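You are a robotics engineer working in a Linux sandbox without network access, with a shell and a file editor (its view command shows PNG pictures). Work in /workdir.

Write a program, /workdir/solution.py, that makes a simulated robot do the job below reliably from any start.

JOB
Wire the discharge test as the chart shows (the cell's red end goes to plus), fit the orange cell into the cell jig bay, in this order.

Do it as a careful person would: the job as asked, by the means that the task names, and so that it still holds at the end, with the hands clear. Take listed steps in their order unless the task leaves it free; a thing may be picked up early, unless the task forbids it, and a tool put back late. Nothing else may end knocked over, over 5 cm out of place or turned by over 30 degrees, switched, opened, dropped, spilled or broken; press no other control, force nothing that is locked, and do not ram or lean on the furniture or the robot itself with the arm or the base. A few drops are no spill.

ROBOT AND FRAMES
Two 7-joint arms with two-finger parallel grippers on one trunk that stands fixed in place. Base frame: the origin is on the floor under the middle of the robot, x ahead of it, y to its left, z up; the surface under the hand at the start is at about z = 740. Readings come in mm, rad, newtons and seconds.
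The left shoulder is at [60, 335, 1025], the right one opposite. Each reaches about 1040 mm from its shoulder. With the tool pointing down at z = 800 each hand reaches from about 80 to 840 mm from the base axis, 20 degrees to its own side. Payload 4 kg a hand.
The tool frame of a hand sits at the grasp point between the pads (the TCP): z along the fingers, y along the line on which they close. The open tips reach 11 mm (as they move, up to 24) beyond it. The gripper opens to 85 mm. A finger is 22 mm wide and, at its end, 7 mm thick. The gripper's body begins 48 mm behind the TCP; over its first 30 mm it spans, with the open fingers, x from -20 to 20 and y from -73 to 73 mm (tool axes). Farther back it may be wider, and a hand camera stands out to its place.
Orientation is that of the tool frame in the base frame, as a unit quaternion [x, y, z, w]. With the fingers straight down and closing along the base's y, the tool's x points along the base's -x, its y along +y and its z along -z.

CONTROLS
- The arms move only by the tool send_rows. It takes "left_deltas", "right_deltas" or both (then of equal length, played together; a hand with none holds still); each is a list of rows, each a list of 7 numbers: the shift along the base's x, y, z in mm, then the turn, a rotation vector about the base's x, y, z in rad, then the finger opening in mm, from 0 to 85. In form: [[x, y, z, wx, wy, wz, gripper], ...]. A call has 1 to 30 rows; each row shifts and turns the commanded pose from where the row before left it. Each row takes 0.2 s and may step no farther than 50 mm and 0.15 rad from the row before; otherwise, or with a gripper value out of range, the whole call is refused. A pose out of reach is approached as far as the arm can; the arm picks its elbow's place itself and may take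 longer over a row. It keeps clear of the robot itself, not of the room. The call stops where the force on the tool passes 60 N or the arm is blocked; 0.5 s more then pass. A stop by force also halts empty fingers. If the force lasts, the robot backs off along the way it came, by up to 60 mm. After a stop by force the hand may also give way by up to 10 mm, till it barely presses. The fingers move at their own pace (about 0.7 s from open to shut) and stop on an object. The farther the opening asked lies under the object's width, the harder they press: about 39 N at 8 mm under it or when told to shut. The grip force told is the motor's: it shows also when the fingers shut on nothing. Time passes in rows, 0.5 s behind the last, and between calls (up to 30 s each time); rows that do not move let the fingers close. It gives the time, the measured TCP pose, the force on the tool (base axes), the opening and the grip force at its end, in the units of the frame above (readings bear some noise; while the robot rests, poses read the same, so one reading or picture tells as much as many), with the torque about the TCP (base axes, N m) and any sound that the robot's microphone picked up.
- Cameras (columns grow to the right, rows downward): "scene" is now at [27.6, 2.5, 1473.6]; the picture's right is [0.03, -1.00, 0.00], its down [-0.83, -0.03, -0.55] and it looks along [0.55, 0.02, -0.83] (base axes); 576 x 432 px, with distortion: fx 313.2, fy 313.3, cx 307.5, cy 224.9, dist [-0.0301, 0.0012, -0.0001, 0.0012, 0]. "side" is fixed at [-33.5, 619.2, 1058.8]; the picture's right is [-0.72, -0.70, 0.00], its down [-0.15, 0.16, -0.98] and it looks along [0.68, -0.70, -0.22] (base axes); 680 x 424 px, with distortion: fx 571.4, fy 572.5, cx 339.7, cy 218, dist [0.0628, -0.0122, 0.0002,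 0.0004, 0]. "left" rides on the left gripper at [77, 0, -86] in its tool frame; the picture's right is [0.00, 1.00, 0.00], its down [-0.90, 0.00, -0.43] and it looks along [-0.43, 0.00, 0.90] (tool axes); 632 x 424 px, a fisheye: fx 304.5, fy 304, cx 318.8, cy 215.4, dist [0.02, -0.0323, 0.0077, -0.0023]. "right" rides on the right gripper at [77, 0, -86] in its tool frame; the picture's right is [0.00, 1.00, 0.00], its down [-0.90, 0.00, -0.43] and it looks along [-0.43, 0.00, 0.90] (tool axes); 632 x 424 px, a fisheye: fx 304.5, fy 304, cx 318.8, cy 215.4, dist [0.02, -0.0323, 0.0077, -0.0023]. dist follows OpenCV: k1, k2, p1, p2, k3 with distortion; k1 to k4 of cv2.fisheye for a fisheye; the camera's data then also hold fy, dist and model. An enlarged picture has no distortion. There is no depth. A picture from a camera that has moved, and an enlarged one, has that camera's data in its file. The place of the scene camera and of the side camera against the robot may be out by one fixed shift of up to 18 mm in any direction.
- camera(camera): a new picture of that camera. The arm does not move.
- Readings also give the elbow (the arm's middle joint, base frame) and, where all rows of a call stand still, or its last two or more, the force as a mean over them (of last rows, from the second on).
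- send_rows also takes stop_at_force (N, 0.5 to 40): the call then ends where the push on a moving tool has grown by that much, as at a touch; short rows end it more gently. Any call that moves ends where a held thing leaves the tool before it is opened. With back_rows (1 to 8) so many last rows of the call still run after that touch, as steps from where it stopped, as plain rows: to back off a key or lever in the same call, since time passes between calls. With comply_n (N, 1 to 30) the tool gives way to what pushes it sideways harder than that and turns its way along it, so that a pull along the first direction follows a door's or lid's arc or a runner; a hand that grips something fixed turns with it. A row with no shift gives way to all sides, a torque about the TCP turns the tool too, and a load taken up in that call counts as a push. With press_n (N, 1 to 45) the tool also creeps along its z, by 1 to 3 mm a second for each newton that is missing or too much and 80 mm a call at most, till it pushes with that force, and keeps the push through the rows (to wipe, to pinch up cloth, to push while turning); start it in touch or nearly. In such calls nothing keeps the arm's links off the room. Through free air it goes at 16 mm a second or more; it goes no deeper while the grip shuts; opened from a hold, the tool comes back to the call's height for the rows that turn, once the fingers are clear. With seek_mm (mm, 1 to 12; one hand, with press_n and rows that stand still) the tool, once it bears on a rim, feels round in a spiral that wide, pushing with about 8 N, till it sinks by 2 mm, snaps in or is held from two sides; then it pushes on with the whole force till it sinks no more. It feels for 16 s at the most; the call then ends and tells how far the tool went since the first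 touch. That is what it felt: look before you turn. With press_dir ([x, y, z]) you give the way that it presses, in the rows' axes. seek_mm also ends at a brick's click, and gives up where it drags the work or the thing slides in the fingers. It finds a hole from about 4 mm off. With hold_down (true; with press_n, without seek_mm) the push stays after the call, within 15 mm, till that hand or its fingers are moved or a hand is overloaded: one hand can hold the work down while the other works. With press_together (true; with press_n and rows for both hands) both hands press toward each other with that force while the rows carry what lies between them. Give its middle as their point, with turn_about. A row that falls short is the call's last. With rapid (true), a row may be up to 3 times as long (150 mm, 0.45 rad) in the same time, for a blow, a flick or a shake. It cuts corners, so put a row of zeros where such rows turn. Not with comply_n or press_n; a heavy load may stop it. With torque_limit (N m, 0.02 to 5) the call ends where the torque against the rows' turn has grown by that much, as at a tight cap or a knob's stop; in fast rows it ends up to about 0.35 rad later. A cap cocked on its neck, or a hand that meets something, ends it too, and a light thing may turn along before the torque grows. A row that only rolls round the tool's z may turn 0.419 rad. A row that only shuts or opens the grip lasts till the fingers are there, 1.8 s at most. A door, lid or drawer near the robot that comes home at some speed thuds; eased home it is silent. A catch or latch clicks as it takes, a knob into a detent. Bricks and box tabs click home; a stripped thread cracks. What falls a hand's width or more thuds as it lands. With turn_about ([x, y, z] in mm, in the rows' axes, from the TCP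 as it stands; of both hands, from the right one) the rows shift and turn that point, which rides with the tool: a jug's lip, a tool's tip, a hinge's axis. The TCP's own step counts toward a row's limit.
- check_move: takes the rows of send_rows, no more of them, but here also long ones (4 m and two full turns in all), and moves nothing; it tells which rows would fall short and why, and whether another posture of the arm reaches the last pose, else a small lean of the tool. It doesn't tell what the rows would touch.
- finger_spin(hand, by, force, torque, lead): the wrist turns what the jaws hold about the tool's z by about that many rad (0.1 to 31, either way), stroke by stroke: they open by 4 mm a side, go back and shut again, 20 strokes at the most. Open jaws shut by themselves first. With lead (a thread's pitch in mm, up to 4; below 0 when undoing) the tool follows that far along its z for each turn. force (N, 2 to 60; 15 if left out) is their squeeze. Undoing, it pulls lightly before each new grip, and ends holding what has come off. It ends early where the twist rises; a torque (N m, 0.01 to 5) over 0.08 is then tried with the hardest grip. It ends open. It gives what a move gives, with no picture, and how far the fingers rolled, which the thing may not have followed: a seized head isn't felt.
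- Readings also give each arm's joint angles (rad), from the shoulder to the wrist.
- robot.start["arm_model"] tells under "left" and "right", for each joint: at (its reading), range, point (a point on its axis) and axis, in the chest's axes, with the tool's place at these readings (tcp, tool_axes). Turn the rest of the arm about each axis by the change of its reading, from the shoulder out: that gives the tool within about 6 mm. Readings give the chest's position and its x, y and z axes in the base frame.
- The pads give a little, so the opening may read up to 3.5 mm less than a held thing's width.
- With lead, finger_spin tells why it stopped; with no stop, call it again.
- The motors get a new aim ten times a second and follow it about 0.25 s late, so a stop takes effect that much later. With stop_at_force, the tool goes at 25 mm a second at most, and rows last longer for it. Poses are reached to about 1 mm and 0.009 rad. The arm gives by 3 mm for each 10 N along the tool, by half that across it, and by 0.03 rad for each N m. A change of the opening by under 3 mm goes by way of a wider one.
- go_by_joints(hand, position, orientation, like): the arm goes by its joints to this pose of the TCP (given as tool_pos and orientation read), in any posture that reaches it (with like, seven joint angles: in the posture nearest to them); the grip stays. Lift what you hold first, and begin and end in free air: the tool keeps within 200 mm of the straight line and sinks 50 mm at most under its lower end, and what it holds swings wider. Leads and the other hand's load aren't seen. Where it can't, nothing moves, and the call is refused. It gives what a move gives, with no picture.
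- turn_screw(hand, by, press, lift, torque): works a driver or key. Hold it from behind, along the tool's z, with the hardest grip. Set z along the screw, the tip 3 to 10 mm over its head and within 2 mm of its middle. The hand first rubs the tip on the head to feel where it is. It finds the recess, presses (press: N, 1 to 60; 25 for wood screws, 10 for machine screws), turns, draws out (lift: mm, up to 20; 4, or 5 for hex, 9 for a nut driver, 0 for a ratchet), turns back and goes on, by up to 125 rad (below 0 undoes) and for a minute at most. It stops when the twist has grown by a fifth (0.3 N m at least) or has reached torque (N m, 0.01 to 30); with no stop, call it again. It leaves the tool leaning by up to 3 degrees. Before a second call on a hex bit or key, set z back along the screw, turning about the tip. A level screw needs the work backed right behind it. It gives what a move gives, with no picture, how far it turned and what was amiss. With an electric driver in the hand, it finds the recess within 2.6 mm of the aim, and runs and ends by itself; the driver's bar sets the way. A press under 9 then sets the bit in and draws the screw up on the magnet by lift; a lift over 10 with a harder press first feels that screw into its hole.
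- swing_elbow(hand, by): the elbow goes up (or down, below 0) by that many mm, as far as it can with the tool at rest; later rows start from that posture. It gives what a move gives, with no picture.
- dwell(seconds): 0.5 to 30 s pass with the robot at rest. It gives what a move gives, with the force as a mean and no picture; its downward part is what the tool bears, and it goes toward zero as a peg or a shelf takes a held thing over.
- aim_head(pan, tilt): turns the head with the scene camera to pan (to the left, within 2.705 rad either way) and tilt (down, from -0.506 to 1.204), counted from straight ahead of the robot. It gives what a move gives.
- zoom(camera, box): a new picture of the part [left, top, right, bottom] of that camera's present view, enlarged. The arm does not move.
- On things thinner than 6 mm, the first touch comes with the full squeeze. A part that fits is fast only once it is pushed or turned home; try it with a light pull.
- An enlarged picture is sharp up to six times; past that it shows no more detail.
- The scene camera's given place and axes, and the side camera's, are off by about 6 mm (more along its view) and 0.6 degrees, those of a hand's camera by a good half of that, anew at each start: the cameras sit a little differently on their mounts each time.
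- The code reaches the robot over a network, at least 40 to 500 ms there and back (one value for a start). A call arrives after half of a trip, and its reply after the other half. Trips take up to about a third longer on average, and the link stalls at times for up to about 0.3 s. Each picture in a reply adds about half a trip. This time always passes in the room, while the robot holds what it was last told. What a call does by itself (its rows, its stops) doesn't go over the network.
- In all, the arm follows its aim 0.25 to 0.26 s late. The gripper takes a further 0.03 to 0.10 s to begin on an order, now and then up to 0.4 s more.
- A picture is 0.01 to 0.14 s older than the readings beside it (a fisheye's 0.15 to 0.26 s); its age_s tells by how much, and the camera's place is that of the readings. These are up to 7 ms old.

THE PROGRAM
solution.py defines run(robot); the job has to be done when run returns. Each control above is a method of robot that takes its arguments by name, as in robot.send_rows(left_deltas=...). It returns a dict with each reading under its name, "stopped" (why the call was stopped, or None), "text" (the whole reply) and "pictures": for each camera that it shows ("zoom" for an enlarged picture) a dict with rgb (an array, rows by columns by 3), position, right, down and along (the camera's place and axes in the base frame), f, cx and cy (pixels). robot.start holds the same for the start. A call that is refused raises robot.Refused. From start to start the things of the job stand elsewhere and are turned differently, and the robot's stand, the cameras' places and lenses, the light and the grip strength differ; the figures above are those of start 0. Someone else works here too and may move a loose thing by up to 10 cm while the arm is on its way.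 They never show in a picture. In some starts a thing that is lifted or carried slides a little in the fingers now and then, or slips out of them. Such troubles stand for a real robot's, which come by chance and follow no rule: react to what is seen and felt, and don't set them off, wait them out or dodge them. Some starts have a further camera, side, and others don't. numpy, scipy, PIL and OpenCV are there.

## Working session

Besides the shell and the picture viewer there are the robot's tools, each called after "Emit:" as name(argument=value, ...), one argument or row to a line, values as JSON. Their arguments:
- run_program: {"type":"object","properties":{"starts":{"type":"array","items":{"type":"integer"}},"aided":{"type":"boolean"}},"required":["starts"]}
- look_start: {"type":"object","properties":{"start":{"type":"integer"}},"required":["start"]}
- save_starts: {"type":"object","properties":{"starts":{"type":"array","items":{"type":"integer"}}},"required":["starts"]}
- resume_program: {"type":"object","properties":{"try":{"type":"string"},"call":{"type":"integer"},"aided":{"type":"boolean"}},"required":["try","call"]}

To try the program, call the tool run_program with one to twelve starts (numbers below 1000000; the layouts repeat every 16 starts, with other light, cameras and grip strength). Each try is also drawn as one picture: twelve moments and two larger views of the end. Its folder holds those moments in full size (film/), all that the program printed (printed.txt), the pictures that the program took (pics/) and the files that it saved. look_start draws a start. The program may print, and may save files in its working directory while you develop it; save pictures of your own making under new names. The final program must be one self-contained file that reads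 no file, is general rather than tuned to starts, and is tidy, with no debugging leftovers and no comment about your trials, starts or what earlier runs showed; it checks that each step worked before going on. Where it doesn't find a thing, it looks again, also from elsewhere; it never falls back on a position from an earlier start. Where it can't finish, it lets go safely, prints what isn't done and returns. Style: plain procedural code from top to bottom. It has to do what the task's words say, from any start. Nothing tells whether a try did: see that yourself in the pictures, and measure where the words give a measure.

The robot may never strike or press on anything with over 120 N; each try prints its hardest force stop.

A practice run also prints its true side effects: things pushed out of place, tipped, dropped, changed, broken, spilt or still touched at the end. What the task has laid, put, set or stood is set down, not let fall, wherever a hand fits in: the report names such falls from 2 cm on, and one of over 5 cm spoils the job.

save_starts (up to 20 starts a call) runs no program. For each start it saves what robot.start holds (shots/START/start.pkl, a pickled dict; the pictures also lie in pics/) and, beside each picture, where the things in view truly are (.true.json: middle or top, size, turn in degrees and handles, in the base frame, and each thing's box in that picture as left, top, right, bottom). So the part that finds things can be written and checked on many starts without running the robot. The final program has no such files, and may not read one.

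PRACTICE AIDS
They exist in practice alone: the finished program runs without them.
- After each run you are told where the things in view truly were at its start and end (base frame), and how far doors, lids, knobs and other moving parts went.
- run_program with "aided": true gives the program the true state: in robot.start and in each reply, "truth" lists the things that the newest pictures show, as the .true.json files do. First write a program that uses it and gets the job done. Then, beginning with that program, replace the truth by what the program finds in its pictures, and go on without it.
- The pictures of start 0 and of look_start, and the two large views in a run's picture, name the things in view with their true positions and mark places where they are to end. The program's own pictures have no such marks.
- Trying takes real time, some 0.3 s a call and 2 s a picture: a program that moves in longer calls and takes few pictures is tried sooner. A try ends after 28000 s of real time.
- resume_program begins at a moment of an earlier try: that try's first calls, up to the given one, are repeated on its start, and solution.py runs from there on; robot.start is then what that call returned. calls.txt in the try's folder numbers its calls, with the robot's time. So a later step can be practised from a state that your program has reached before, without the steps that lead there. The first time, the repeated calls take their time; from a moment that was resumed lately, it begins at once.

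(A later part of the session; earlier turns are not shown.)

```bash
cd /workdir; cat src/30_camera.py src/40_survey.py; cat src/dev.py src/tC.py src/tA.py mk.sh lg3.sh
```

```text
# ---------------------------------------------------------------- pictures

def remount(place, axes, mount):
    """A camera's pose, put right by the shift and turn found for its mount."""
    return place + axes @ mount[:3], axes @ Rotation.from_rotvec(mount[3:]).as_matrix()


def as_view(picture, bench, mount):
    origin, bench_axes = bench
    given = (np.array(picture["position"], float),
             np.array([picture["right"], picture["down"], picture["along"]], float).T)
    place, axes = remount(*given, mount)
    return {"rgb": picture["rgb"], "f": picture["f"], "given": given,
            "centre": np.array([picture["cx"], picture["cy"]]),
            "place": bench_axes.T @ (place - origin), "axes": bench_axes.T @ axes}


def project(view, points):
    local = (np.asarray(points) - view["place"]) @ view["axes"]
    return view["centre"] + view["f"] * local[..., :2] / np.maximum(local[..., 2:], 1.0)


def rays(view, pixels):
    flat = (np.asarray(pixels, float) - view["centre"]) / view["f"]
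    return np.concatenate([flat, np.ones_like(flat[..., :1])], -1) @ view["axes"].T


def at_height(view, pixels, z):
    """Where the rays of these pixels cross the level z."""
    ray = rays(view, pixels)
    return view["place"] + ray * ((z - view["place"][2]) / np.minimum(ray[..., 2], -1e-3))[..., None]


def sample(image, pixels, outside=0.0):
    return ndimage.map_coordinates(image, [pixels[..., 1], pixels[..., 0]], order=1, cval=outside)


def look(job, hand, target, radius):
    """An enlarged picture from the hand's camera of what lies within radius of the target."""
    lens = job["robot"].start["pictures"][hand]
    place, axes = tool_frame(job, hand)
    local = (target - place - axes @ CAMERA_IN_TOOL) @ axes @ CAMERA_AXES
    flat = local[:2] / local[2] + np.array([[-1], [1]]) * radius / local[2]
    rim = np.array([flat[0], flat[1], [flat[0, 0], flat[1, 1]], [flat[1, 0], flat[0, 1]]])
    slope = np.linalg.norm(rim, axis=1, keepdims=True) + 1e-9
    pixels = [lens["cx"], lens["cy"]] + lens["f"] * rim * np.arctan(slope) / slope
    size = np.array(lens["rgb"].shape[1::-1])
    low = np.clip(pixels.min(0), 0, size - 40)
    high = np.clip(pixels.max(0), low + 40, size)
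    reply = job["robot"].zoom(camera=hand, box=[int(c) for c in (*low, *high)])
    return as_view(reply["pictures"]["zoom"], job["bench"][hand], job["mount"][hand])


def look_from(job, hand, camera_place, yaw, lean, target, radius):
    place = camera_place - tool_axes(yaw, lean) @ CAMERA_IN_TOOL
    rise(job, hand, min(place[2], TRAVEL_Z))
    job["opening"][hand] = 85.0
    move(job, hand, place, yaw, lean, still=3)
    return look(job, hand, np.array(target, float), radius)


# ---------------------------------------------------------------- finding the instruments

def socket_place(name):
    return np.array([0.0, SOCKETS[name][0], SOCKET_Z])


def ring_blobs(view):
    """The middles of the dark or red ellipses that have a socket's size, and which are red."""
    rgb = cv2.GaussianBlur(view["rgb"].astype(np.float32), (0, 0), 0.8)
    kernel = np.ones((int(view["f"] * 0.14) | 1,) * 2, np.uint8)
    dark = rgb[..., 1] < 0.6 * cv2.morphologyEx(rgb[..., 1], cv2.MORPH_CLOSE, kernel)
    outlines, family = cv2.findContours(dark.astype(np.uint8), cv2.RETR_CCOMP, cv2.CHAIN_APPROX_NONE)
    middles, red = [], []
    for k, outline in enumerate(outlines):
        if family[0, k, 3] >= 0 or len(outline) < 16:
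            continue
        middle, (short, long), _ = cv2.fitEllipse(outline)
        if not short > 3 or abs(cv2.contourArea(outline) / (np.pi / 4 * short * long) - 1) > 0.06:
            continue
        depth = (at_height(view, middle, SOCKET_Z) - view["place"]) @ view["axes"][:, 2]
        if not 0.7 < long * depth / view["f"] / SOCKET_RING < 1.6:
            continue
        inside = (outline[:, 0] - middle) * 0.65 + middle
        middles.append(middle)
        red.append(np.median(sample(rgb[..., 0], inside) / (sample(rgb[..., 1], inside) + 8)) > 1.6)
    return np.array(middles).reshape(-1, 2), np.array(red, bool)


def match_sockets(view):
    """Lay the row of sockets over the picture's rings: pixels by name, and the row's frame."""
    pixels, red = ring_blobs(view)
    spots = at_height(view, pixels, SOCKET_Z)[:, :2]
    names = list(SOCKETS)
    model = np.array([SOCKETS[n][0] for n in names], float)
    same_colour = red[None] == np.array([SOCKETS[n][1] for n in names])[:, None]
    best = (0, {}, None)
    for i, j in itertools.permutations(range(len(spots)), 2):
        span = spots[i] - spots[j]
        if span[1] < abs(span[0]):
            continue
        for a, b in itertools.combinations(range(len(names)), 2):
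            scale = np.linalg.norm(span) / (model[a] - model[b])
            if not (same_colour[a, i] and same_colour[b, j] and 0.9 < scale < 1.1):
                continue
            left = span / (model[a] - model[b])
            row = spots[i] + np.outer(model - model[a], left)
            gaps = np.where(same_colour, spatial.distance.cdist(row, spots), np.inf)
            score = np.maximum(1 - (gaps.min(1) / 6) ** 2, 0).sum()
            if score > best[0]:
                seen = {n: pixels[g.argmin()] for n, g in zip(names, gaps) if g.min() < 6}
                frame = spots[i] - model[a] * left, np.degrees(np.arctan2(-left[0], left[1]))
                best = (score, seen, frame)
    return best[1:]


def find_instruments(job):
    """Set a first bench frame from a far picture of the sockets."""
    for hand in HANDS:
        mend_posture(job, hand)
    for hand, x, y, z in [("right", 230, 0, 260), ("right", 280, -120, 240), ("left", 300, 120, 240),
                          ("right", 150, 0, 280), ("left", 200, 280, 280)]:
        take_over(job, hand)
        view = look_from(job, hand, np.array([x, y, z]), 0.0, 28.0, [x + 300, y, SOCKET_Z], 360)
        seen, frame = match_sockets(view)
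        if len(seen) >= 7:
            bench = np.array([*frame[0], BENCH_HEIGHT]), turn("z", frame[1])
            job["bench"] = {h: bench for h in HANDS}
            return
    raise Trouble("the instruments' sockets were not found")


def sight_fingers(job, hand):
    """A view of the shut fingers, their mark's place in the base frame, and the pixel that shows it."""
    job["opening"][hand] = 0.0
    move(job, hand, [-110.0, SIDE[hand] * 60.0, TRAVEL_Z + 20], 0.0, 0.0, still=4)
    place, axes = tool_frame(job, hand)
    view = look(job, hand, place + axes @ (FINGER_MARK - 9 * UP), 30)
    across, along = np.meshgrid(np.arange(-120, 121) / 5, np.arange(-140, 61) / 5)
    plane = FINGER_MARK + np.stack([0 * across, across, along], -1)
    shades = np.log(sample(view["rgb"].mean(-1), project(view, place + plane @ axes.T), 100.0) + 5)
    shape = (np.abs(across) < np.where(along < -8.8, 12.0, 5.7)) & (along < 0)
    scores = cv2.matchTemplate(-shades.astype(np.float32), shape[35:-35, 35:-35].astype(np.float32),
                               cv2.TM_CCOEFF_NORMED)
    row, column = np.unravel_index(scores.argmax(), scores.shape)
    pixel = project(view, place + axes @ (FINGER_MARK + np.array([0, column - 35, row - 35]) / 5))
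    origin, bench_axes = job["bench"][hand]
    return view, origin + bench_axes @ (place + axes @ FINGER_MARK), pixel


def fit_bench(sightings, fingers, bench):
    """Fit the bench frame and the camera's mount to the fingers and to sockets seen from several poses."""
    def misses(guess):
        axes = turn("z", guess[3])
        view, mark, pixel = fingers
        place, camera_axes = remount(*view["given"], guess[4:])
        parts = [guess[4:7] / 15, guess[7:] / 0.03,
                 (project({**view, "place": place, "axes": camera_axes}, mark) - pixel) * 300 / view["f"]]
        for view, seen in sightings:
            place, camera_axes = remount(*view["given"], guess[4:])
            points = guess[:3] + np.array([socket_place(n) for n in seen]) @ axes.T
            pixels = project({**view, "place": place, "axes": camera_axes}, points)
            parts.append((pixels - np.array(list(seen.values()))).ravel())
        return np.concatenate(parts)

    yaw = np.degrees(np.arctan2(bench[1][1, 0], bench[1][0, 0]))
    fit = optimize.least_squares(misses, np.r_[bench[0], yaw, np.zeros(6)], loss="soft_l1",
                                 f_scale=0.5, x_scale=np.r_[np.ones(7), np.full(3, 0.005)])
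    return (fit.x[:3], turn("z", fit.x[3])), fit.x[4:], np.percentile(np.abs(fit.fun[6:]), 80)


def bench_colour(job, hand):
    y = WORK_Y[hand]
    view = look_from(job, hand, [-110.0, y, 310.0], 0.0, 0.0, [-125, y, 0], 200)
    spots = lattice(range(-220, -20, 5), range(y - 150, y + 150, 5), [0])
    return np.array([np.nanmedian(sample(plane.astype(float), project(view, spots), np.nan))
                     for plane in view["rgb"].transpose(2, 0, 1)])


def calibrate(job, hand):
    """Measure the bench frame for this hand, and how its camera really sits."""
    take_over(job, hand)
    target = np.array([0.0, WORK_Y[hand], SOCKET_Z])
    fingers = sight_fingers(job, hand)
    sightings = []
    for extra in (0.0, 40.0):
        for yaw, lean, slope, distance in [(-45, 25, 38, 215), (-25, 45, 28, 210), (0, 0, 55, 235),
                                           (0, 48, 24, 215), (25, 10, 48, 225), (45, 30, 35, 215)]:
            yaw *= SIDE[hand]
            way = heading(yaw) * np.cos(np.radians(slope)) - UP * np.sin(np.radians(slope))
            view = look_from(job, hand, target - way * (distance + extra), yaw, lean, target, 130)
            seen, frame = match_sockets(view)
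            if len(seen) >= 4 and np.linalg.norm(frame[0]) < 30:
                sightings.append((view, seen))
        if len(sightings) >= 5:
            bench, mount, miss = fit_bench(sightings, fingers, job["bench"][hand])
            if miss < 1.5:
                job["bench"][hand], job["mount"][hand] = bench, mount
                job["tone"][hand] = bench_colour(job, hand)
                return
    raise Trouble(f"the {hand} camera could not be set against the sockets")


def new_job(robot):
    return {"robot": robot, "reading": robot.start,
            "bench": {h: (BENCH_HEIGHT * UP, np.eye(3)) for h in HANDS},
            "mount": {h: np.zeros(6) for h in HANDS},
            "opening": {h: 85.0 for h in HANDS},
            "tone": {},
            "wired": set(), "pushed": set(), "cell fitted": False}

import pickle, builtins, time
np.set_printoptions(precision=1,suppress=True,linewidth=170)
_f=open('out.txt','w')
def print(*a,**k): builtins.print(*a,file=_f,**k); _f.flush()
def truth(job,hand,name,r=None):
    r=r or job['robot'].camera(camera='scene')
    o,A=job['bench'][hand]; by=np.degrees(np.arctan2(A[1,0],A[0,0]))
    return [(A.T@(np.array(t['centre'])-o),(t['yaw']+90-by+180)%360-180,t['tilt']) for t in r['truth'] if t['name']==name]
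_fb=fit_bench
def fit_bench(s,f,b):
    r=_fb(s,f,b); print('bench',np.round(r[0][0],2).tolist(),round(np.degrees(np.arctan2(r[0][1][1,0],r[0][1][0,0])),2),'mount',r[1][:3],np.degrees(r[1][3:]),'miss %.2f'%r[2],[len(x[1]) for x in s]); return r

_send=send
def send(job,hand,steps,**o):
    r=_send(job,hand,steps,**o); t=job['reading']['text']
    ex=[l[:110] for l in t.split('\n') if (l.startswith('heard') and l.strip()!='heard: snap') or 'out of reach' in l or (l.startswith('stopped') and 'as was asked' not in l)]
    if ex: print('      *',job['reading']['clock'],hand,tool_frame(job,hand)[0],ex)
    return r
_mp=mend_posture
def mend_posture(job,h):
    a=job['reading'][h+'_joint angles']; t=job['reading']['clock']; _mp(job,h)
    if job['reading']['clock']>t: print('posture',h,np.array(a),np.array(job['reading'][h+'_joint angles']),t,job['reading']['clock'],job['reading']['stopped'])
DATA=[]
def _slim(v): return {k:x for k,x in v.items() if k not in('depths','hidden')}
def _wrap(name,after):
    f=globals()[name]
    def g(*a,**k):
        r=f(*a,**k); after(r,*a,**k); return r
    globals()[name]=g
_last={}
def _t(job): return '%6.1f'%job['reading']['clock']
_wrap('look_down',lambda r,job,h,*a:_last.update(v=r,job=job))
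def _a(r,job,h,c): print(_t(job),c,'gaps',{k:g and float(g) for k,g in r.items()}); DATA.append(('inspect',job['reading']['clock'],h,c,_slim(_last['v']),job['tone'][h]))
_wrap('inspect_sockets',_a)
def _a(r,job,h,c,n): print(_t(job),'  ends',r); DATA.append(('ends',job['reading']['clock'],h,c,_slim(_last['v']),job['tone'][h],set(job['wired'])))
_wrap('loose_ends',_a)
_wrap('survey',lambda r,job,h,c:DATA.append(('survey',job['reading']['clock'],h,c,[_slim(v) for v in r[0]],job['tone'][h],set(job['wired']))))
_loc=lambda v,yaw:'%.0f/%.0f'%tuple((v@turn('z',yaw))[:2]*[-1,1]+0.01)
_wrap('plug_grasp',lambda r,h,p,c,cl:print('         plug',p,'room %.1f'%r[0],h[0]+('' if r[1] is None else ' o%.0f l%.0f s%s d%s'%(r[1][3],r[1][2]-p[4],_loc(r[2],p[3]),_loc(r[3],p[3])))))
_wrap('cable_grasp',lambda r,*a:print('         pinch %.1f'%r[0],r[1] and r[1][0],'way %.0f toward %.0f'%r[3:],r[1] and _loc(r[2],r[4])))
_wrap('clear_spot',lambda r,job,*a:print(_t(job),'  spot %.0f/%.0f y%.0f'%(r[0][0],r[0][1],r[1])))
_wrap('take',lambda r,job,h,tips,*a:print(_t(job),'  took',r,tool_frame(job,h)[0]+tool_frame(job,h)[1][:,2]*24.5-tips))
_wrap('push_home',lambda r,job,h,home:print(_t(job),'  pushed',r,tool_frame(job,h)[0]-home,grip_width(job,h)))
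for _n in('plug_in','move_end','reseat'): _wrap(_n,lambda r,job,*a,_n=_n:print(_t(job),' ',_n))
_mv=move
def move(job,hand,place,*a,**k):
    r=_mv(job,hand,place,*a,**k)
    if not r and k.get('step',40)>2: print('        move short',_t(job),np.array(place,float),tool_frame(job,hand)[0],job['reading'][hand+'_ft_force'],grip_width(job,hand))
    return r
_send2=send
def send(job,hand,steps,**o):
    r=_send2(job,hand,steps,**o); return r
if 'run' in globals():
    _run=run
    def run(robot):
        try: _run(robot)
        finally: pickle.dump(DATA,open('data.pkl','wb'))
_wrap('measure_cell',lambda r,job,*a:print(_t(job),'cell',r and r[:2]))
_wrap('carry_cell',lambda r,job,*a:print(_t(job),'carried',r))
_wrap('press_cell',lambda r,job,*a:print(_t(job),'pressed',r))
_wrap('plus_heading',lambda r,job,*a:print(_t(job),'plus',r))

CAP=1700
_ins=inspect_sockets
def inspect_sockets(job,*a):
    if job['reading']['clock']>CAP: raise Trouble('dev clock cap')
    return _ins(job,*a)

CAP=2600
RNG={}
DROP={'at':None}
_mv3=move
def move(job,hand,place,*a,**k):
    r=_mv3(job,hand,place,*a,**k)
    if DROP['at'] is not None and job['opening'][hand]==0 and grip_width(job,hand)>8:
        DROP['at']-=1
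        if DROP['at']<=0:
            DROP['at']=None
            w=grip_width(job,hand); print(_t(job),'  STAGED DROP at',tool_frame(job,hand)[0])
            set_grip(job,hand,min(w+14,85)); rest(job,hand,2); set_grip(job,hand,0.0)
            return False
    return r
_pi=plug_in
def plug_in(job,hand,plug,*a):
    g=RNG['g']; u=g.random()
    if u<0.3 and RNG['drops']<4: DROP['at']=int(g.choice([2,3,4,4,5,5])); RNG['drops']+=1
    elif u>0.85 and RNG['slides']<2:
        RNG['slides']+=1
        d=np.r_[plug_axes(plug)[:,0]*g.uniform(-4,4)+UP*g.uniform(-1,3.5),0,g.uniform(-6,6),0]
        print(_t(job),'  STAGED SLIDE',d); plug=plug+d
    _pi(job,hand,plug,*a); DROP['at']=None
_cc=carry_cell
_cg=cell_grasp
def cell_grasp(*a):
    tips,*r=_cg(*a); return (tips+RNG.pop('off',0),*r)
def carry_cell(job,hand,middle,red,*a):
    g=RNG['g']; RNG['cells']+=1
    if RNG['cells']==1: DROP['at']=int(g.choice([3,3,3,4,4,5,6]))
    if RNG['cells']==2:
        d=heading(red+90)*g.uniform(-5,5)+UP*g.uniform(0,4); print(_t(job),'  STAGED CELL SLIDE',d); middle=middle+d; RNG['off']=-d
    r=_cc(job,hand,middle,red,*a); DROP['at']=None; return r
_run3=run
def run(robot):
    RNG.update(g=np.random.default_rng(int(robot.start['pictures']['scene']['rgb'].sum())),drops=0,slides=0,cells=0)
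    _run3(robot)

import os
MODE='@MODE@'
def run(robot):
    for h in HANDS: robot.start['pictures'][h]=robot.camera(camera=h)['pictures'][h]
    job=new_job(robot)
    try:
        for h in HANDS:
            p,a=tool_frame(job,h); rise(job,h,200)
        find_instruments(job)
        for hand in ("right", "left"): calibrate(job, hand)
        TEST(job)
    except Trouble as t: print('trouble',t)
    finally: pickle.dump(DATA,open('data.pkl','wb'))
    for hand in HANDS: park(job, hand)
#!/bin/bash
cat src/[0-9]*.py src/dev.py $@ > solution.py
python3 -m py_compile solution.py
#!/bin/bash
python3 lg2.py $@ | sed -E 's/^== ([^ ]*).*/== \1/' | grep -vE '^[0-9]+ [^ ]+ [^ ]+ P\([^)]*\) 2.0 [lr] w=1[12].[0-9] IN *(\|[A-Z+-]+=-?[01]\.[05] [A-Z+-]+=-?[01]\.[05])?$' | sed -E 's/\|[A-Z+-]+=-?[01]\.[05] [A-Z+-]+=-?[01]\.[05]//g; s/([0-9]\.[0-9])[0-9]{5,}/\1/g' | cut -c1-260
```

```bash
cd /workdir; cat src/50_leads.py
```

```text
# ---------------------------------------------------------------- seeing the leads

def disc(size):
    return cv2.getStructuringElement(cv2.MORPH_ELLIPSE, (int(size) | 1,) * 2)


def morph(mask, operation, size):
    return cv2.morphologyEx(mask.astype(np.uint8), operation, disc(size)) > 0


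def signed_distance(mask):
    """Each pixel's distance from the mask's edge, above 0 inside."""
    inside, outside = (cv2.distanceTransform(m.astype(np.uint8), cv2.DIST_L2, 5) for m in (mask, ~mask))
    return np.where(mask, inside - 0.5, 0.5 - outside)


def pixel_grid(view):
    rows, columns = view["rgb"].shape[:2]
    return np.stack(np.meshgrid(np.arange(columns), np.arange(rows)), -1)


def tones(view, reference):
    """How much warmer, greener and lighter than the reference colour each pixel is."""
    smooth = cv2.GaussianBlur(view["rgb"].astype(np.float32), (0, 0), 0.7)
    red, green, blue = np.log((smooth + 1) / (reference + 1)).transpose(2, 0, 1)
    return red - blue, green - (red + blue) / 2, green


def colour_masks(warm, green, light, millimetre):
    grey = (warm > 0.22) & (warm < 0.7) & (np.abs(green + 0.03) < 0.12)
    bright = morph(grey & (light > 0.3), cv2.MORPH_OPEN, max(2.2 * millimetre, 3))
    white = grey & (light > -0.4) & morph(bright, cv2.MORPH_DILATE, 4 * millimetre)
    return {"green": (green > 0.27) & (green > 0.6 * warm),
            "yellow": (warm > 0.8) & (green > 0.15 * warm) & (green < 0.6 * warm),
            "red": (warm > 0.7) & (green < -0.3),
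            "black": grey & (light < -0.45),
            "white": white,
            "metal": grey & (light >= -0.45) & ~white}


def seated_pose(socket):
    return np.r_[socket_place(socket) - PLUG_HALF[0] * AHEAD, 0.0, 0.0, 0.0]


def hull_mask(shape, pixels):
    mask = np.zeros(shape, np.uint8)
    cv2.fillConvexPoly(mask, cv2.convexHull(np.round(pixels).astype(np.int32)), 1)
    return mask > 0


def stock_mask(warm, green, light, millimetre):
    """The pink foam and the pink tray, with all that stands on them."""
    pink = (warm > 0.4) & (warm < 1.0) & (green < -0.17) & (green > -0.4) & (light > -0.5)
    patches, _ = ndimage.label(morph(pink, cv2.MORPH_OPEN, max(2.5 * millimetre, 3)))
    stock = np.zeros(pink.shape, bool)
    for patch in np.flatnonzero(np.bincount(patches.ravel())[1:] > 250 * millimetre ** 2):
        stock |= hull_mask(pink.shape, np.argwhere(patches == patch + 1)[:, ::-1])
    return morph(stock, cv2.MORPH_DILATE, 3 * millimetre)


def label(view, tone, wired=()):
    """Add to a view of the bench where it shows each colour, and where it cannot tell."""
    pixels = pixel_grid(view)
    shape = pixels.shape[:2]
    in_tool = rays(view, pixels) @ view["axes"] @ CAMERA_AXES.T
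    block = [(x, y, z) for *sides, top in BOXES for x in (-0.5, BOX_DEPTH) for y in sides for z in (0, top)]
    open_bench = (~hull_mask(shape, project(view, block)) & (at_height(view, pixels, 0.0)[..., 0] < BOX_DEPTH)
                  & (-in_tool[..., 0] < 0.64 * in_tool[..., 2]))
    millimetre = view["f"] / view["place"][2]
    warm, green, light = tones(view, tone)
    bare = (np.abs(warm) < 0.16) & (np.abs(green) < 0.1) & (light > -0.7) & open_bench
    spread = morph(bare, cv2.MORPH_OPEN, 7 * millimetre).astype(np.float32)
    around = [cv2.blur(image, (int(50 * millimetre),) * 2) for image in (spread * light, spread)]
    light = light - around[0] / (around[1] + 0.02)
    stock = stock_mask(warm, green, light, millimetre) & open_bench
    seen = open_bench & ~stock & (hull_mask(shape, cv2.findNonZero(spread)) if spread.any() else False)
    for socket in wired:
        seen &= ~hull_mask(shape, project(view, plug_points(seated_pose(socket), CORNERS * (PLUG_HALF + 1))))
    masks = {c: morph(m & seen, cv2.MORPH_OPEN, 3)
             for c, m in colour_masks(warm, green, light, millimetre).items()}
    anything = morph(sum(masks.values()) > 0, cv2.MORPH_CLOSE, 5)
    view["depths"] = {"stock": signed_distance(stock)}
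    view["hidden"] = {"stock": (~open_bench).astype(np.float32)}
    for colour, mask in masks.items():
        mask = mask | (morph(mask, cv2.MORPH_CLOSE, 7 * millimetre) & anything)
        view["depths"][colour] = signed_distance(mask)
        view["hidden"][colour] = (~seen | (anything & ~mask)).astype(np.float32)
    return view


def look_down(job, hand, camera_place, target, radius, wired=()):
    view = look_from(job, hand, np.array(camera_place, float), 0.0, 0.0, target, radius)
    return label(view, job["tone"][hand], wired)


def inside(view, colour, points):
    """How deep (mm) the points' rays pass through this colour, and whether the view can tell."""
    pixels = project(view, points)
    scale = ((points - view["place"]) @ view["axes"][:, 2]) / view["f"]
    return (sample(view["depths"][colour], pixels) * scale,
            sample(view["hidden"][colour], pixels, outside=1.0) < 0.5)


def lead_points(views, colour):
    """Balls (x, y, z, radius) along the middle of all that has this colour, by parallax."""
    levels = np.arange(2.0, 15.0 if colour == "metal" else 90.0, 1.5)
    balls = []
    for view in views:
        depths = view["depths"][colour]
        ridge = (depths >= cv2.dilate(depths, disc(3)) - 0.2) & (depths > 1.4)
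        pixels = np.argwhere(ridge)[:, ::-1]
        pixels = pixels[np.unique(pixels // 2, axis=0, return_index=True)[1]]
        points = np.stack([at_height(view, pixels, z) for z in levels], 1)
        radius = inside(view, colour, points)[0]
        cost = 0.004 * levels + 0.5 * np.maximum(radius - levels - 1, 0)
        witnesses = np.zeros(cost.shape)
        for other in views:
            if other is not view:
                depth, told = inside(other, colour, points)
                cost += np.where(told, np.clip(radius - depth, 0, 4), 1.3)
                witnesses += told & (depth > 0.4 * radius)
                cost += 3.0 * (told & (depth < -0.7))
        cost[witnesses <= (levels > 45)] = 9.0
        row = np.arange(len(pixels))
        best = cost.argmin(1)
        balls.append(np.c_[points[row, best], radius[row, best]][cost[row, best] < 3.0])
    balls = np.concatenate(balls)
    company = spatial.cKDTree(balls[:, :3]).query_ball_point(balls[:, :3], 4.0, return_length=True)
    return balls[(company >= 4) & (balls[:, 3] > 1.1)]


def plug_axes(pose):
    """A plug's pose is the middle of its body, its heading, its nose's rise and its roll."""
    return Rotation.from_euler("ZYX", pose[3:6] * [1, -1, 1], degrees=True).as_matrix()


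def plug_points(pose, local):
    return pose[:3] + np.asarray(local, float) @ plug_axes(pose).T


def along_plug(pose, distances):
    return pose[:3] + np.multiply.outer(distances, plug_axes(pose)[:, 0])


def outline(view, pose, corners):
    """Points of the plug's own frame along the outline that these corners have in the view."""
    ring = corners[spatial.ConvexHull(project(view, plug_points(pose, corners))).vertices]
    marks = np.array([a + share * (b - a) for a, b in zip(ring, np.roll(ring, 1, 0))
                      for share in np.linspace(0.15, 0.85, 6 if a[0] != b[0] else 3)])
    return marks[(marks[:, 0] > -14) | (np.abs(marks[:, 1:]).min(1) > 3.5)]


def plug_marks(view, colour, pose):
    """Points to test in a view: round the top face, round the whole body, beside sleeve and pin."""
    corners = CORNERS * (PLUG_HALF - 0.4)
    top = corners[np.argsort(plug_points(pose, corners)[:, 2])[4:]]
    marks = []
    for ring in (outline(view, pose, top), outline(view, pose, corners)):
        clear = [inside(view, colour, plug_points(pose, ring * grown))[1]
                 for grown in ([0.9, 0.75, 1.0], [1.1, 1.3, 1.0])]
        marks.append(ring[clear[0] & clear[1]])
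    across = np.cross(AHEAD, (pose[:3] - view["place"]) @ plug_axes(pose))
    across /= np.linalg.norm(across)
    for shade, places, radius in [(colour, [-22, -24, -26, -28], 2.2), ("metal", [22, 24, 26, 28], 1.7)]:
        pairs = np.outer(places, AHEAD) + np.multiply.outer([-radius, radius], across)[:, None]
        depth, told = inside(view, shade, plug_points(pose, pairs))
        marks.append(pairs[:, told.all(0) & (np.abs(depth.mean(0)) < 1.4)])
    return marks


def plug_misses(view, colour, pose, marks):
    """The top face must show the colour and nothing beyond the body may; its sides can do either."""
    axes = plug_axes(pose)
    top, body, sleeve, pin = (inside(view, shade, pose[:3] + m @ axes.T)[0]
                              for shade, m in zip([colour] * 3 + ["metal"], marks))
    swell = MASK_SWELL[colour]
    return np.concatenate([np.minimum(top - swell, 0), np.maximum(body - swell, 0),
                           sleeve[0] - sleeve[1], pin[0] - pin[1]])


def settle(misses, guess, nudges, softness):
    """A few short, robust Gauss-Newton steps on misses that are read from pictures."""
    for _ in range(3):
        miss = misses(guess)
        slopes = np.array([misses(guess + n) - misses(guess - n) for n in np.diag(nudges)]).T / 2
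        weighted = slopes.T / (1 + (miss / softness) ** 2)
        step = np.linalg.solve(weighted @ slopes + 0.01 * np.eye(len(nudges)), -weighted @ miss)
        guess = guess + nudges * step / max(1.0, np.abs(step).max() / 6)
    return guess


def fit_plug(views, colour, pose):
    """Fit a plug to the colour's outlines: its pose and the share of test points that agree."""
    def misses(guess):
        return np.concatenate([plug_misses(v, colour, guess, m) for v, m in zip(views, marks)]
                              + [[(guess[2] - PLUG_HALF[2]) / 6, guess[4] / 14, guess[5] / 8]])

    for softness in (1.5, 0.8, 0.5):
        marks = [plug_marks(view, colour, pose) for view in views]
        if sum(len(m[0]) for m in marks) < 7 * len(views):
            return pose, 0.0
        pose = settle(misses, pose, np.array([0.3, 0.3, 0.3, 1.0, 1.5, 2.0]), softness)
    return pose, np.mean(np.abs(misses(pose)[:-3]) < 0.9)


def plug_pattern(yaw):
    """Weights on a 1 mm grid: above 0 where a plug shows its colour from above, below 0 around."""
    x, y = np.mgrid[-34:35, -34:35]
    along, across = (np.stack([x, y, 0 * x], -1) @ turn("z", yaw))[..., :2].transpose(2, 0, 1)
    across = np.abs(across)
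    parts = [(0.42, -14, 14, 0, 5), (0.13, -31, -16, 0, 1.6), (-0.17, -14, 14, 8.5, 11.5),
             (-0.13, -29, -21, 5, 8), (-0.15, 18, 27, 0, 6)]
    pattern = np.zeros(x.shape, np.float32)
    for weight, rear, front, near, far in parts:
        part = (along >= rear) & (along <= front) & (across >= near) & (across <= far)
        pattern += weight * part / part.sum()
    return pattern


def plug_seeds(views, colour):
    """Rough poses, with their scores, at which the views together show a plug's pattern."""
    x, y = np.mgrid[-280.0:90.0, -420.0:380.0]
    grid = np.stack([x, y, np.full(x.shape, 8.0)], -1)
    votes, voters = np.zeros((2, *grid.shape[:2]), np.float32)
    for view in views:
        depth, told = inside(view, colour, grid)
        votes += np.clip(depth + 0.5, -1, 1) * told
        voters += told
    shown = (votes / np.maximum(voters, 1.2)).astype(np.float32)
    yaws = np.arange(-180.0, 180.0, 12.0)
    scores = np.array([cv2.filter2D(shown, -1, plug_pattern(yaw), borderType=cv2.BORDER_CONSTANT)
                       for yaw in yaws])
    best = scores.max(0)
    peaks = np.argwhere((best == ndimage.maximum_filter(best, 15)) & (best > 0.6))
    seeds = [(best[i, j], np.r_[grid[i, j, :2], PLUG_HALF[2], yaws[scores[:, i, j].argmax()], 0.0, 0.0])
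             for i, j in peaks]
    return sorted(seeds, key=lambda seed: -seed[0])[:5]


def find_plugs(views, colour):
    """The poses of the loose plugs of this colour, the plainest first."""
    plugs = []
    for score, seed in plug_seeds(views, colour):
        pose, share = fit_plug(views, colour, seed)
        if (share > 0.7 and score + share > 1.4 and np.abs(pose[4:]).max() < 50 and 2 < pose[2] < 26
                and all(np.linalg.norm(other[:3] - pose[:3]) > 11 for other in plugs)):
            plugs.append(pose)
    return plugs


def socket_gap(view, colour, socket):
    """How far a plug of this colour stands out of the socket; None where it holds no such plug."""
    body = lattice(range(-26, -6, 2), (-3, 0, 3), [PLUG_HALF[2]])
    shoulder = lattice((-28.5, -27.5), (-4.5, 4.5), [PLUG_HALF[2]])
    neck = lattice((-31.5, -30.5), (-5, 5), [PLUG_HALF[2]])
    fits = []
    for gap, side in itertools.product(np.arange(-2.0, 13.0, 0.5), (-1.4, -0.7, 0.0, 0.7, 1.4)):
        nose = socket_place(socket) + [-gap, side, 0]
        filled, told = inside(view, colour, nose + body)
        before, behind = (inside(view, colour, nose + part)[0] for part in (shoulder, neck))
        if told.mean() > 0.4 and np.mean(filled[told] > 0) > 0.85:
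            fits.append((np.clip(before, -1.5, 1.5).mean() - np.clip(behind, -1.5, 1.5).mean(), gap))
    return max(fits)[1] if fits and max(fits)[0] > 0.3 else None


def inspect_sockets(job, hand, colour):
    """Look at a lead's sockets from above, note which are wired, and give their gaps."""
    left, right = (SOCKETS[socket][0] for socket in CHART[colour])
    middle = (left + right) / 2
    view = look_down(job, hand, [-3, middle, 256], [-25, middle, SOCKET_Z], (left - right) / 2 + 25)
    gaps = {socket: socket_gap(view, colour, socket) for socket in CHART[colour]}
    job["wired"] -= set(gaps)
    job["wired"] |= {socket for socket, gap in gaps.items()
                     if gap is not None and gap < (LATCHED_GAP if socket in job["pushed"] else SEATED_GAP)}
    return gaps


def loose_ends(job, hand, colour, count):
    """Rough poses of up to this many loose plugs of a lead, from left to right."""
    home = np.mean([SOCKETS[socket][0] for socket in CHART[colour]])
    ends, views = [], []
    for x, y in [(-110, home), (-150, home + 130), (-150, home - 130)]:
        views.append(look_down(job, hand, [x, y, 310], [-110, y, 0], 190, job["wired"]))
        for _, seed in plug_seeds(views[-1:], colour):
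            if all(np.linalg.norm(seed[:3] - end[:3]) > 14 for end in ends):
                ends.append(seed)
        if len(ends) >= count:
            break
    if not ends:
        balls = lead_points(views, colour)
        ends = [np.r_[ball[:3], 0, 0, 0] for ball in balls[np.argsort(-balls[:, 3])[:1]]]
    return sorted(ends[:count], key=lambda end: -end[1])


def fixed_points(views, centre, wired):
    """Balls that stand for the instruments, the wired plugs, the foam and the tray."""
    points = []
    for right, left, top in BOXES:
        points += [(0, y, z, 3) for y in range(right, left + 1, 5) for z in range(0, top + 1, 5)]
        points += [(x, y, top, 3) for x in range(0, 101, 10) for y in range(right, left + 1, 10)]
        points += [(x, y, z, 3) for x in range(0, 101, 10) for y in (right, left) for z in range(0, top, 10)]
        points += [(x, (right + left) / 2 + y, 1, 3) for x in (-10, -5) for y in (-8, 0, 8)]
    for socket in wired:
        points += [(-x, SOCKETS[socket][0], SOCKET_Z, 6.5 if x < 30 else 3) for x in range(5, 45, 5)]
    grid = centre * [1, 1, 0] + lattice(range(-120, 121, 4), range(-120, 121, 4), (4, 12, 20))
    depth, told = np.array([inside(view, "stock", grid) for view in views]).transpose(1, 0, 2)
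    stock = grid[((depth > 3) | (told == 0)).all(0) & (told.sum(0) > 0)]
    return np.concatenate([points, np.c_[stock, np.full(len(stock), 3.0)]])


def survey(job, hand, centre):
    """Three close views of a place, and by colour the balls of all that lies there."""
    views = [look_down(job, hand, [min(centre[0] + x, -50), centre[1] + y, 235], centre, 88, job["wired"])
             for x, y in [(-75, 0), (10, 60), (10, -60)]]
    cloud = {colour: lead_points(views, colour) for colour in (*CHART, "metal")}
    cloud["fixed"] = fixed_points(views, centre, job["wired"])
    return views, cloud
```

```bash
cd /workdir; ls runs | tail -30; grep -n "" runs/027_start105/out.txt | sed -n 60,140p | cut -c1-220
```

```text
020_start79
021_start79
022_start79
023_start79
024_start79
025_start79
026_start80
026_start81
026_start82
026_start83
026_start84
026_start85
026_start86
026_start87
026_start88
026_start89
026_start91
026_start92
027_start102
027_start103
027_start105
027_start106
027_start107
027_start108
027_start109
027_start110
027_start111
027_start96
027_start97
027_start99
60: 468.6 black gaps {'F-': -0.5, 'IN': -0.5}
61: 470.8 red gaps {'F+': None, 'L+': None}
62: 473.1   ends [array([ -71., -140.,    6.,   24.,    0.,    0.]), array([ -52., -185.,    6.,   24.,    0.,    0.])]
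63:         plug [ -72.1 -140.8    6.    23.5    0.    -5.2] room 1.9 r o20 l8 s0/0 d0/0
64: 495.0   took 12.2 [ 1.  -1.1 -0.4]
65: 505.8   STAGED DROP at [-51.4 -60.9  58. ]
66: 511.3   plug_in
67: 514.0 red gaps {'F+': None, 'L+': None}
68: 516.3   ends [array([-36., -63.,   6.,  12.,   0.,   0.]), array([ -41., -183.,    6.,  -24.,    0.,    0.])]
69:         plug [ -43.  -182.9    6.   -27.2    0.     2.9] room 1.9 r o20 l8 s0/0 d0/0
70: 536.8   took 11.8 [-0.9 -0.8 -0.1]
71: 541.5   STAGED DROP at [ -52.3 -180.    90.1]
72: 546.3   plug_in
73: 549.5 red gaps {'F+': None, 'L+': None}
74: 551.7   ends [array([-34., -63.,   6.,  24.,   0.,   0.]), array([ -29., -186.,    6.,  -24.,    0.,    0.])]
75:         plug [-34.7 -64.5   6.   18.4   0.   -4.3] room 1.9 r o20 l8 s0/0 d0/0
76: 571.5   took 11.9 [-0.9  0.7 -0. ]
77: 590.6   pushed True [ 0.2 -0.   0.4] 11.9
78: 593.0   plug_in
79: 595.9 red gaps {'F+': 0.5, 'L+': None}
80: 598.3   ends [array([ -30., -183.,    6.,  -24.,    0.,    0.])]
81:         plug [ -30.4 -183.6    6.   -25.2    0.     2.6] room 1.7 r o20 l8 s0/0 d10/0
82: 619.0   took 12.2 [-0.8 -0.5 -0.6]
83: 639.0   pushed True [-0.1  0.5  0.1] 12.2
84: 641.3   plug_in
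85: 644.1 red gaps {'F+': 0.5, 'L+': 0.5}
86: 646.0 white gaps {'OUT': None, 'L-': None}
87: 655.0   ends [array([-125., -116.,    6.,   36.,    0.,    0.])]
88:         plug [-125.8 -117.4    5.3   31.4    6.1   -1.4] room 1.2 r o20 l8 s30/0 d50/0
89: 679.2   took 12.1 [ 0.3  0.8 -0. ]
90:      * 705.2 right [ -28.4 -154.8   61.4] ['stopped in row 3 (right hand): it sank and bears again, or is held from two sides; the commanded pose is now t']
91: 707.2   pushed False [-6.2  0.   3.5] 12.1
92:        move short  715.4 [-176.8 -149.6   26.6] [-176.7 -149.7   27.3] [0.8, 0.1, 0.2] 12.1
93: 718.2   plug_in
94: 721.7 white gaps {'OUT': None, 'L-': None}
95: 730.7   ends [array([-167., -144.,    6.,   36.,    0.,    0.]), array([-121., -257.,    6.,    0.,    0.,    0.])]
96: 743.0 white gaps {'OUT': None, 'L-': None}
97: 752.2   ends [array([-180.4, -155.6,    8. ,    0. ,    0. ,    0. ])]
98: 765.0 white gaps {'OUT': None, 'L-': None}
99: 774.2   ends [array([-184.5, -157.2,    3.5,    0. ,    0. ,    0. ])]
100:         pinch -inf None way 0 toward 0 None
101: 786.4 white gaps {'OUT': None, 'L-': None}
102: 796.0   ends [array([-166., -146.,    6.,   36.,    0.,    0.])]
103:         pinch -inf None way 0 toward 0 None
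104: 808.3 white gaps {'OUT': None, 'L-': None}
105: 818.6   ends [array([ -10.1, -137.2,    2. ,    0. ,    0. ,    0. ])]
106: 831.5 white gaps {'OUT': None, 'L-': None}
107: 841.5   ends [array([ -10.7, -231.8,    3.5,    0. ,    0. ,    0. ])]
108: 853.6 white gaps {'OUT': None, 'L-': None}
109: 856.1   ends [array([-168., -146.,    6.,   36.,    0.,    0.]), array([-121., -258.,    6.,  -12.,    0.,    0.])]
110: 868.2 white gaps {'OUT': None, 'L-': None}
111: 878.0   ends [array([-180.8, -156.1,   11. ,    0. ,    0. ,    0. ])]
112:         pinch -inf None way 0 toward 0 None
113: 890.7 white gaps {'OUT': None, 'L-': None}
114: 900.5   ends [array([-186.5, -158.5,    2. ,    0. ,    0. ,    0. ])]
115:         pinch -inf None way 0 toward 0 None
116: 912.8 white gaps {'OUT': None, 'L-': None}
117: 918.5 green gaps {'V-': np.float64(0.0), 'S-': np.float64(0.0)}
118: 920.6 yellow gaps {'V+': -0.5, 'S+': np.float64(0.0)}
119: 926.4 black gaps {'F-': -0.5, 'IN': -0.5}
120: 928.5 red gaps {'F+': np.float64(0.0), 'L+': 0.5}
121: 930.5 white gaps {'OUT': None, 'L-': None}
122: 940.5   ends [array([-167., -146.,    6.,   36.,    0.,    0.])]
123: 953.1 white gaps {'OUT': None, 'L-': None}
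124: 959.0   ends [array([-168., -145.,    6.,   36.,    0.,    0.]), array([-120., -258.,    6.,  -12.,    0.,    0.])]
125: 970.4 white gaps {'OUT': None, 'L-': None}
126: 979.9   ends [array([-167., -144.,    6.,   36.,    0.,    0.]), array([-120., -257.,    6.,    0.,    0.,    0.])]
127:         pinch -inf None way 0 toward 0 None
128: 991.8 white gaps {'OUT': None, 'L-': None}
129:1001.4   ends [array([-156.3, -137.5,    3.5,    0. ,    0. ,    0. ])]
130:         pinch -inf None way 0 toward 0 None
131:1013.3 white gaps {'OUT': None, 'L-': None}
132:1022.6   ends [array([-180.5, -156.6,    9.5,    0. ,    0. ,    0. ])]
133:1035.2 white gaps {'OUT': None, 'L-': None}
134:1045.0   ends []
135:1050.2 green gaps {'V-': -0.5, 'S-': -0.5}
136:1051.9 yellow gaps {'V+': np.float64(0.0), 'S+': np.float64(0.0)}
137:1058.4 black gaps {'F-': -0.5, 'IN': np.float64(0.0)}
138:1060.6 red gaps {'F+': np.float64(0.0), 'L+': -0.5}
139:1062.8 white gaps {'OUT': None, 'L-': None}
140:1073.0   ends [array([-182.6, -156.7,    3.5,    0. ,    0. ,    0. ])]
```

```bash
cd /workdir; for d in runs/027_start*; do echo "== $d"; sed -n '/plus/,$p' $d/out.txt | grep -v gaps | cut -c1-170 | head -12; done
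```

```text
== runs/027_start102
 915.4 plus 90
 923.3 cell (array([-180.9,  220. ,   12.5]), np.float64(-175.96767473220828))
 937.9   took 70.0 [ -0.2  -0.6 -13.1]
 945.7   STAGED DROP at [-75.8  -0.5 117.4]
      * 947.0 left [-75.7  -0.6 117.2] ['heard: thud']
 952.7 carried False
 963.2 cell (array([-67.8,   1.7,  12.5]), np.float64(-174.15378069877625))
 963.2   STAGED CELL SLIDE [ 0.2 -1.6  1.4]
        move short  971.4 [-67.8   1.7  37. ] [-67.    1.2  50.6] [-1.0, -1.0, 2.7] 85.1
 971.4   took 0.0 [ 0.9 -0.6 10.1]
 973.8 carried False
 984.4 cell (array([-67.9,   2.5,  12.5]), np.float64(-174.24713492393494))
== runs/027_start103
 756.5 plus 90
 763.9 cell (array([-127.6,  232.9,   13.1]), np.float64(178.73196792602542))
 778.5   took 69.9 [  1.2  -0.4 -12.1]
 785.8   STAGED DROP at [-74.7   0.9 120.1]
 792.1 carried False
 801.8 cell (array([-48.4,   4.8,  12.5]), np.float64(178.69858169555667))
 801.8   STAGED CELL SLIDE [-0.1 -2.4  2.1]
        move short  808.5 [-48.4   4.8  37. ] [-45.8   4.7  76.7] [0.2, -0.6, 0.4] 85.3
 808.5   took 0.0 [ 2.7 -0.1 36.2]
 810.5 carried False
 822.2 cell (array([-48.7,   4. ,  12.5]), np.float64(178.75511932373047))
        move short  828.9 [-48.7   4.   37. ] [-48.1   3.5  76.6] [-0.5, -0.7, 1.1] 85.3
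== runs/027_start105
== runs/027_start106
 783.1 plus 90
 790.8 cell (array([-122.6,  240.7,   12.5]), np.float64(-152.02253246307376))
 806.1   took 69.9 [ -0.1   0.5 -13.4]
 812.5   STAGED DROP at [-74.6   0.   68.9]
 819.6 carried False
 835.3 cell (array([-57.3, -30.3,  12.5]), np.float64(-173.60346150398257))
 835.3   STAGED CELL SLIDE [ 0.5 -4.8  2.9]
        move short  843.5 [-57.3 -30.3  37. ] [-58.1 -30.2  51.7] [-0.6, -0.3, 1.4] 85.2
 843.5   took 0.0 [-0.7  0.1 11.2]
 845.9 carried False
 861.0 cell (array([-57.4, -30.3,  12.5]), np.float64(-173.67931294441223))
        move short  869.3 [-56.9 -34.6  38.3] [-56.8 -37.4  49.2] [0.6, -0.9, 0.9] 85.2
== runs/027_start107
 983.5 plus 90
 991.5 cell (array([-90.3, 236.5,  12.5]), np.float64(-159.24843311309817))
1007.7   took 69.8 [  0.1   0.3 -12.9]
1013.8   STAGED DROP at [-73.6  -0.3  70.3]
      * 1014.9 left [-73.3  -0.1  70.7] ['heard: thud']
1020.4 carried False
1031.8 cell (array([-40.5, -10.7,  12.5]), np.float64(-170.7933659553528))
1031.8   STAGED CELL SLIDE [-0.7  4.1  3.7]
        move short 1039.1 [-40.5 -10.7  37. ] [-41.2 -11.3  76.5] [-1.4, 0.5, 1.8] 85.1
1039.1   took 0.0 [-0.5 -0.8 36. ]
1041.2 carried False
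1052.2 cell (array([-40.3, -10.7,  12.5]), np.float64(-171.0453405380249))
== runs/027_start108
 782.9 plus 90
 789.6 cell (array([-101.9,  218.7,   13.2]), np.float64(-175.2348773479462))
 803.6   took 69.8 [  0.5  -0.2 -13.7]
 816.4   STAGED DROP at [ 41.    0.1 116.7]
 822.6 carried False
 832.5 cell None
 840.2 cell (array([41.2, -1.2, 73.2]), np.float64(90.12014655768871))
 847.5 pressed True
 851.2 cell (array([40.7, -0.1, 77.9]), np.float64(89.79104182124138))
== runs/027_start109
 793.9 plus 90
 801.1 cell (array([-104.3,  250.3,   12.5]), np.float64(-154.2491664886475))
 815.9   took 70.1 [ -0.5   0.5 -12.8]
 823.4   STAGED DROP at [-75.6   1.  119.4]
 830.0 carried False
Stopping: the orange cell was not found
Not done: the cell is not fitted into the bay.
== runs/027_start110
1235.6 plus 90
1242.7 cell (array([-144. ,  235.5,   13.2]), np.float64(178.26391220092776))
1256.8   took 69.9 [ -2.   -0.7 -13.9]
1262.8   STAGED DROP at [-76.9  -0.2  70.2]
1268.8 carried False
1278.4 cell (array([-75.4,  -0.2,  12.5]), np.float64(178.5051078796387))
1278.4   STAGED CELL SLIDE [0.1 2.2 3.8]
        move short 1286.4 [-75.4  -0.2  37. ] [-76.9  -3.1  50.1] [-0.4, 0.4, 2.6] 85.4
1286.4   took 0.0 [-1.3 -2.9  9.6]
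1288.7 carried False
1298.1 cell (array([-75.4,  -0.1,  12.5]), np.float64(178.56321716308594))
        move short 1305.6 [-75.4  -0.1  37. ] [-75.   -0.8  48.8] [-0.6, 1.2, 1.2] 85.4
== runs/027_start111
 930.9 plus 90
 937.8 cell (array([-77.4, 245.1,  12.5]), np.float64(-162.4018783569336))
 952.3   took 69.9 [ -0.3  -0.9 -13.4]
 959.7   STAGED DROP at [-74.8  -1.2 118.5]
      * 960.7 left [-74.8  -1.3 118.4] ['heard: thud']
 965.5 carried False
 979.7 cell (array([-82.1, -79. ,  13.1]), np.float64(171.45610427856445))
 979.7   STAGED CELL SLIDE [0.2 1.1 3.2]
 992.1   took 71.4 [  0.6  -0.3 -13.4]
      * 997.4 left [-75.   12.7  68.9] ['stopped in row 1 (left hand): the held thing left the tool; the commanded pose is now the measured one']
        move short  997.4 [-75.   -0.  114.4] [-75.   12.7  68.9] [0.8, 0.4, 0.3] 4.8
1000.1 carried False
== runs/027_start96
 738.7 plus 90
 745.5 cell (array([-60.3, 232.5,  12.5]), np.float64(161.17420196533203))
 757.1   took 70.0 [ -0.7  -2.  -12.5]
 766.9   STAGED DROP at [ 39.9  -0.1 118.6]
 772.9 carried False
      * 783.5 left [ 71.8 -69.1 171.5] ['left hand out of reach, approached as far as the arm can: row 3 (row 3: joint 4 at its end (1 is at the should']
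      * 784.3 left [ 71.3 -71.4 170.1] ['left hand out of reach, approached as far as the arm can: row 1 (row 1: joint 4 at its end (1 is at the should']
        move short  784.3 [ 74.  -83.4 170. ] [ 71.3 -71.4 170.1] [2.1, 0.6, 0.6] 85.1
 784.3 cell (array([54.3, 10. , 87.8]), np.float64(161.52645111083984))
 784.3   STAGED CELL SLIDE [1.6 4.7 3.6]
 798.0   took 70.1 [ -0.9  -1.3 -13.5]
 829.0 carried True
== runs/027_start97
 762.1 plus 90
 770.1 cell (array([-26.1, 245.3,  12.5]), np.float64(-165.0712895393372))
 784.8   took 70.0 [  0.3   0.3 -12.7]
 793.0   STAGED DROP at [-75.9   0.7 119.8]
      * 794.0 left [-75.7   0.3 119.3] ['heard: thud']
 799.2 carried False
 811.2 cell (array([-65.3,   2.4,  12.5]), np.float64(-169.89946174621582))
 811.2   STAGED CELL SLIDE [-0.6  3.3  1.3]
        move short  819.5 [-64.5  -1.8  38.3] [-64.5  -5.4  48.3] [-0.3, -0.3, 1.9] 85.5
 819.5   took 0.0 [ 0.  -2.8  6.6]
 822.0 carried False
 834.1 cell (array([-65.3,   2.9,  12.5]), np.float64(-169.79154586791995))
== runs/027_start99
 737.9 plus 90
 745.2 cell (array([-167.3,  247.8,   12.5]), np.float64(165.75512313842776))
 758.3   took 70.1 [  0.2  -0.1 -13.6]
 766.1   STAGED DROP at [-75.8  -0.6 119. ]
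      * 767.3 left [-75.8  -0.8 119.1] ['heard: thud']
 772.8 carried False
 782.1 cell None
 789.5 cell None
 797.1 cell None
 804.7 cell None
Stopping: the orange cell was not found
Not done: the cell is not fitted into the bay.
```

```bash
cd /workdir; ls -la runs/027_start105 runs/027_start109 runs/026_start80 | head -50; ls runs/027_start105/pics 2>/dev/null | wc -l; ls shots | head -30; df -h /workdir | tail -1; nproc; sed -n 140,200p runs/027_start105/out.txt | grep -v "gaps" | cut -c1-200
```

```text
runs/026_start80:
total 1548
drwxr-xr-x   2 agent agent    4096 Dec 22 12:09 .
drwxr-xr-x 113 agent agent    4096 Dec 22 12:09 ..
-rw-r--r--   1 agent agent   11024 Jan  1  1970 calls.txt
-rw-r--r--   1 agent agent 1488578 Jan  1  1970 film.png
-rw-r--r--   1 agent agent    5916 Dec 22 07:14 out.txt
-rw-r--r--   1 agent agent       0 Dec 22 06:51 printed.txt
-rw-r--r--   1 agent agent   63685 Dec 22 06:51 solution.py

runs/027_start105:
total 1624
drwxr-xr-x   2 agent agent    4096 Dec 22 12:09 .
drwxr-xr-x 113 agent agent    4096 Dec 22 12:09 ..
-rw-r--r--   1 agent agent   20679 Jan  1  1970 calls.txt
-rw-r--r--   1 agent agent 1550240 Jan  1  1970 film.png
-rw-r--r--   1 agent agent   11251 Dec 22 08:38 out.txt
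-rw-r--r--   1 agent agent       0 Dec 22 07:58 printed.txt
-rw-r--r--   1 agent agent   64040 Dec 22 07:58 solution.py

runs/027_start109:
total 1564
drwxr-xr-x   2 agent agent    4096 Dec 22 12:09 .
drwxr-xr-x 113 agent agent    4096 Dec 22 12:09 ..
-rw-r--r--   1 agent agent   11302 Jan  1  1970 calls.txt
-rw-r--r--   1 agent agent 1503331 Jan  1  1970 film.png
-rw-r--r--   1 agent agent    5571 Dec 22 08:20 out.txt
-rw-r--r--   1 agent agent       0 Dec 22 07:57 printed.txt
-rw-r--r--   1 agent agent   64040 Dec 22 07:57 solution.py
0
0
1
10
11
12
13
14
15
2
3
4
5
6
7
8
9
/dev/vda        252G  1.9G   80G   3% /
2
1073.0   ends [array([-182.6, -156.7,    3.5,    0. ,    0. ,    0. ])]
1095.5   ends [array([-168., -145.,    6.,   36.,    0.,    0.])]
1110.6   ends [array([-167., -145.,    6.,   36.,    0.,    0.]), array([-121., -258.,    6.,  -12.,    0.,    0.])]
1132.8   ends [array([-156.2, -137.6,    3.5,    0. ,    0. ,    0. ])]
         pinch -inf None way 0 toward 0 None
1156.6   ends [array([-167., -146.,    6.,   36.,    0.,    0.])]
posture right [-0.8  0.4 -1.   1.8  0.4  1.1  2.8] [-0.5  0.7 -1.5  1.6  0.7  1.5  2.1] 1156.6 1161.8 None
         pinch -inf None way 0 toward 0 None
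1182.9   ends [array([ -10.5, -137.1,    2. ,    0. ,    0. ,    0. ])]
1206.0   ends [array([-181.7, -157. ,    9.5,    0. ,    0. ,    0. ])]
         pinch -inf None way 0 toward 0 None
1228.5   ends [array([-182.2, -154.6,    5. ,    0. ,    0. ,    0. ])]
         pinch -inf None way 0 toward 0 None
1251.0   ends [array([-168., -147.,    6.,   36.,    0.,    0.])]
         pinch -inf None way 0 toward 0 None
1273.3   ends [array([ -10.3, -134.1,    2. ,    0. ,    0. ,    0. ])]
         pinch -inf None way 0 toward 0 None
1314.4   ends [array([ -10.4, -137. ,    2. ,    0. ,    0. ,    0. ])]
1336.6   ends [array([ -11. , -134.6,    3.5,    0. ,    0. ,    0. ])]
         pinch -inf None way 0 toward 0 None
1360.5   ends [array([ -10.2, -137.2,    2. ,    0. ,    0. ,    0. ])]
         pinch -inf None way 0 toward 0 None
1381.8   ends [array([-180.5, -157. ,    9.5,    0. ,    0. ,    0. ])]
1404.1   ends [array([-167., -146.,    6.,   36.,    0.,    0.])]
1428.2   ends [array([-181.4, -155.4,    8. ,    0. ,    0. ,    0. ])]
         plug [-167.9 -145.1    6.    35.3    0.    -1.7] room 1.9 r o20 l8 s0/0 d0/0
1451.4   took 11.8 [ 0.2 -0.7 -0.1]
1475.1   pushed True [-0.3  0.3  0.1] 11.8
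1477.5   plug_in
1490.1   ends [array([ -36.7, -154.9,   35. ,    0. ,    0. ,    0. ])]
         pinch -inf None way 0 toward 0 None
1512.0   ends []
Stopping: not every plug could be seated
Not done: the white lead is not seated in L-.
Not done: the cell is not fitted into the bay.
```

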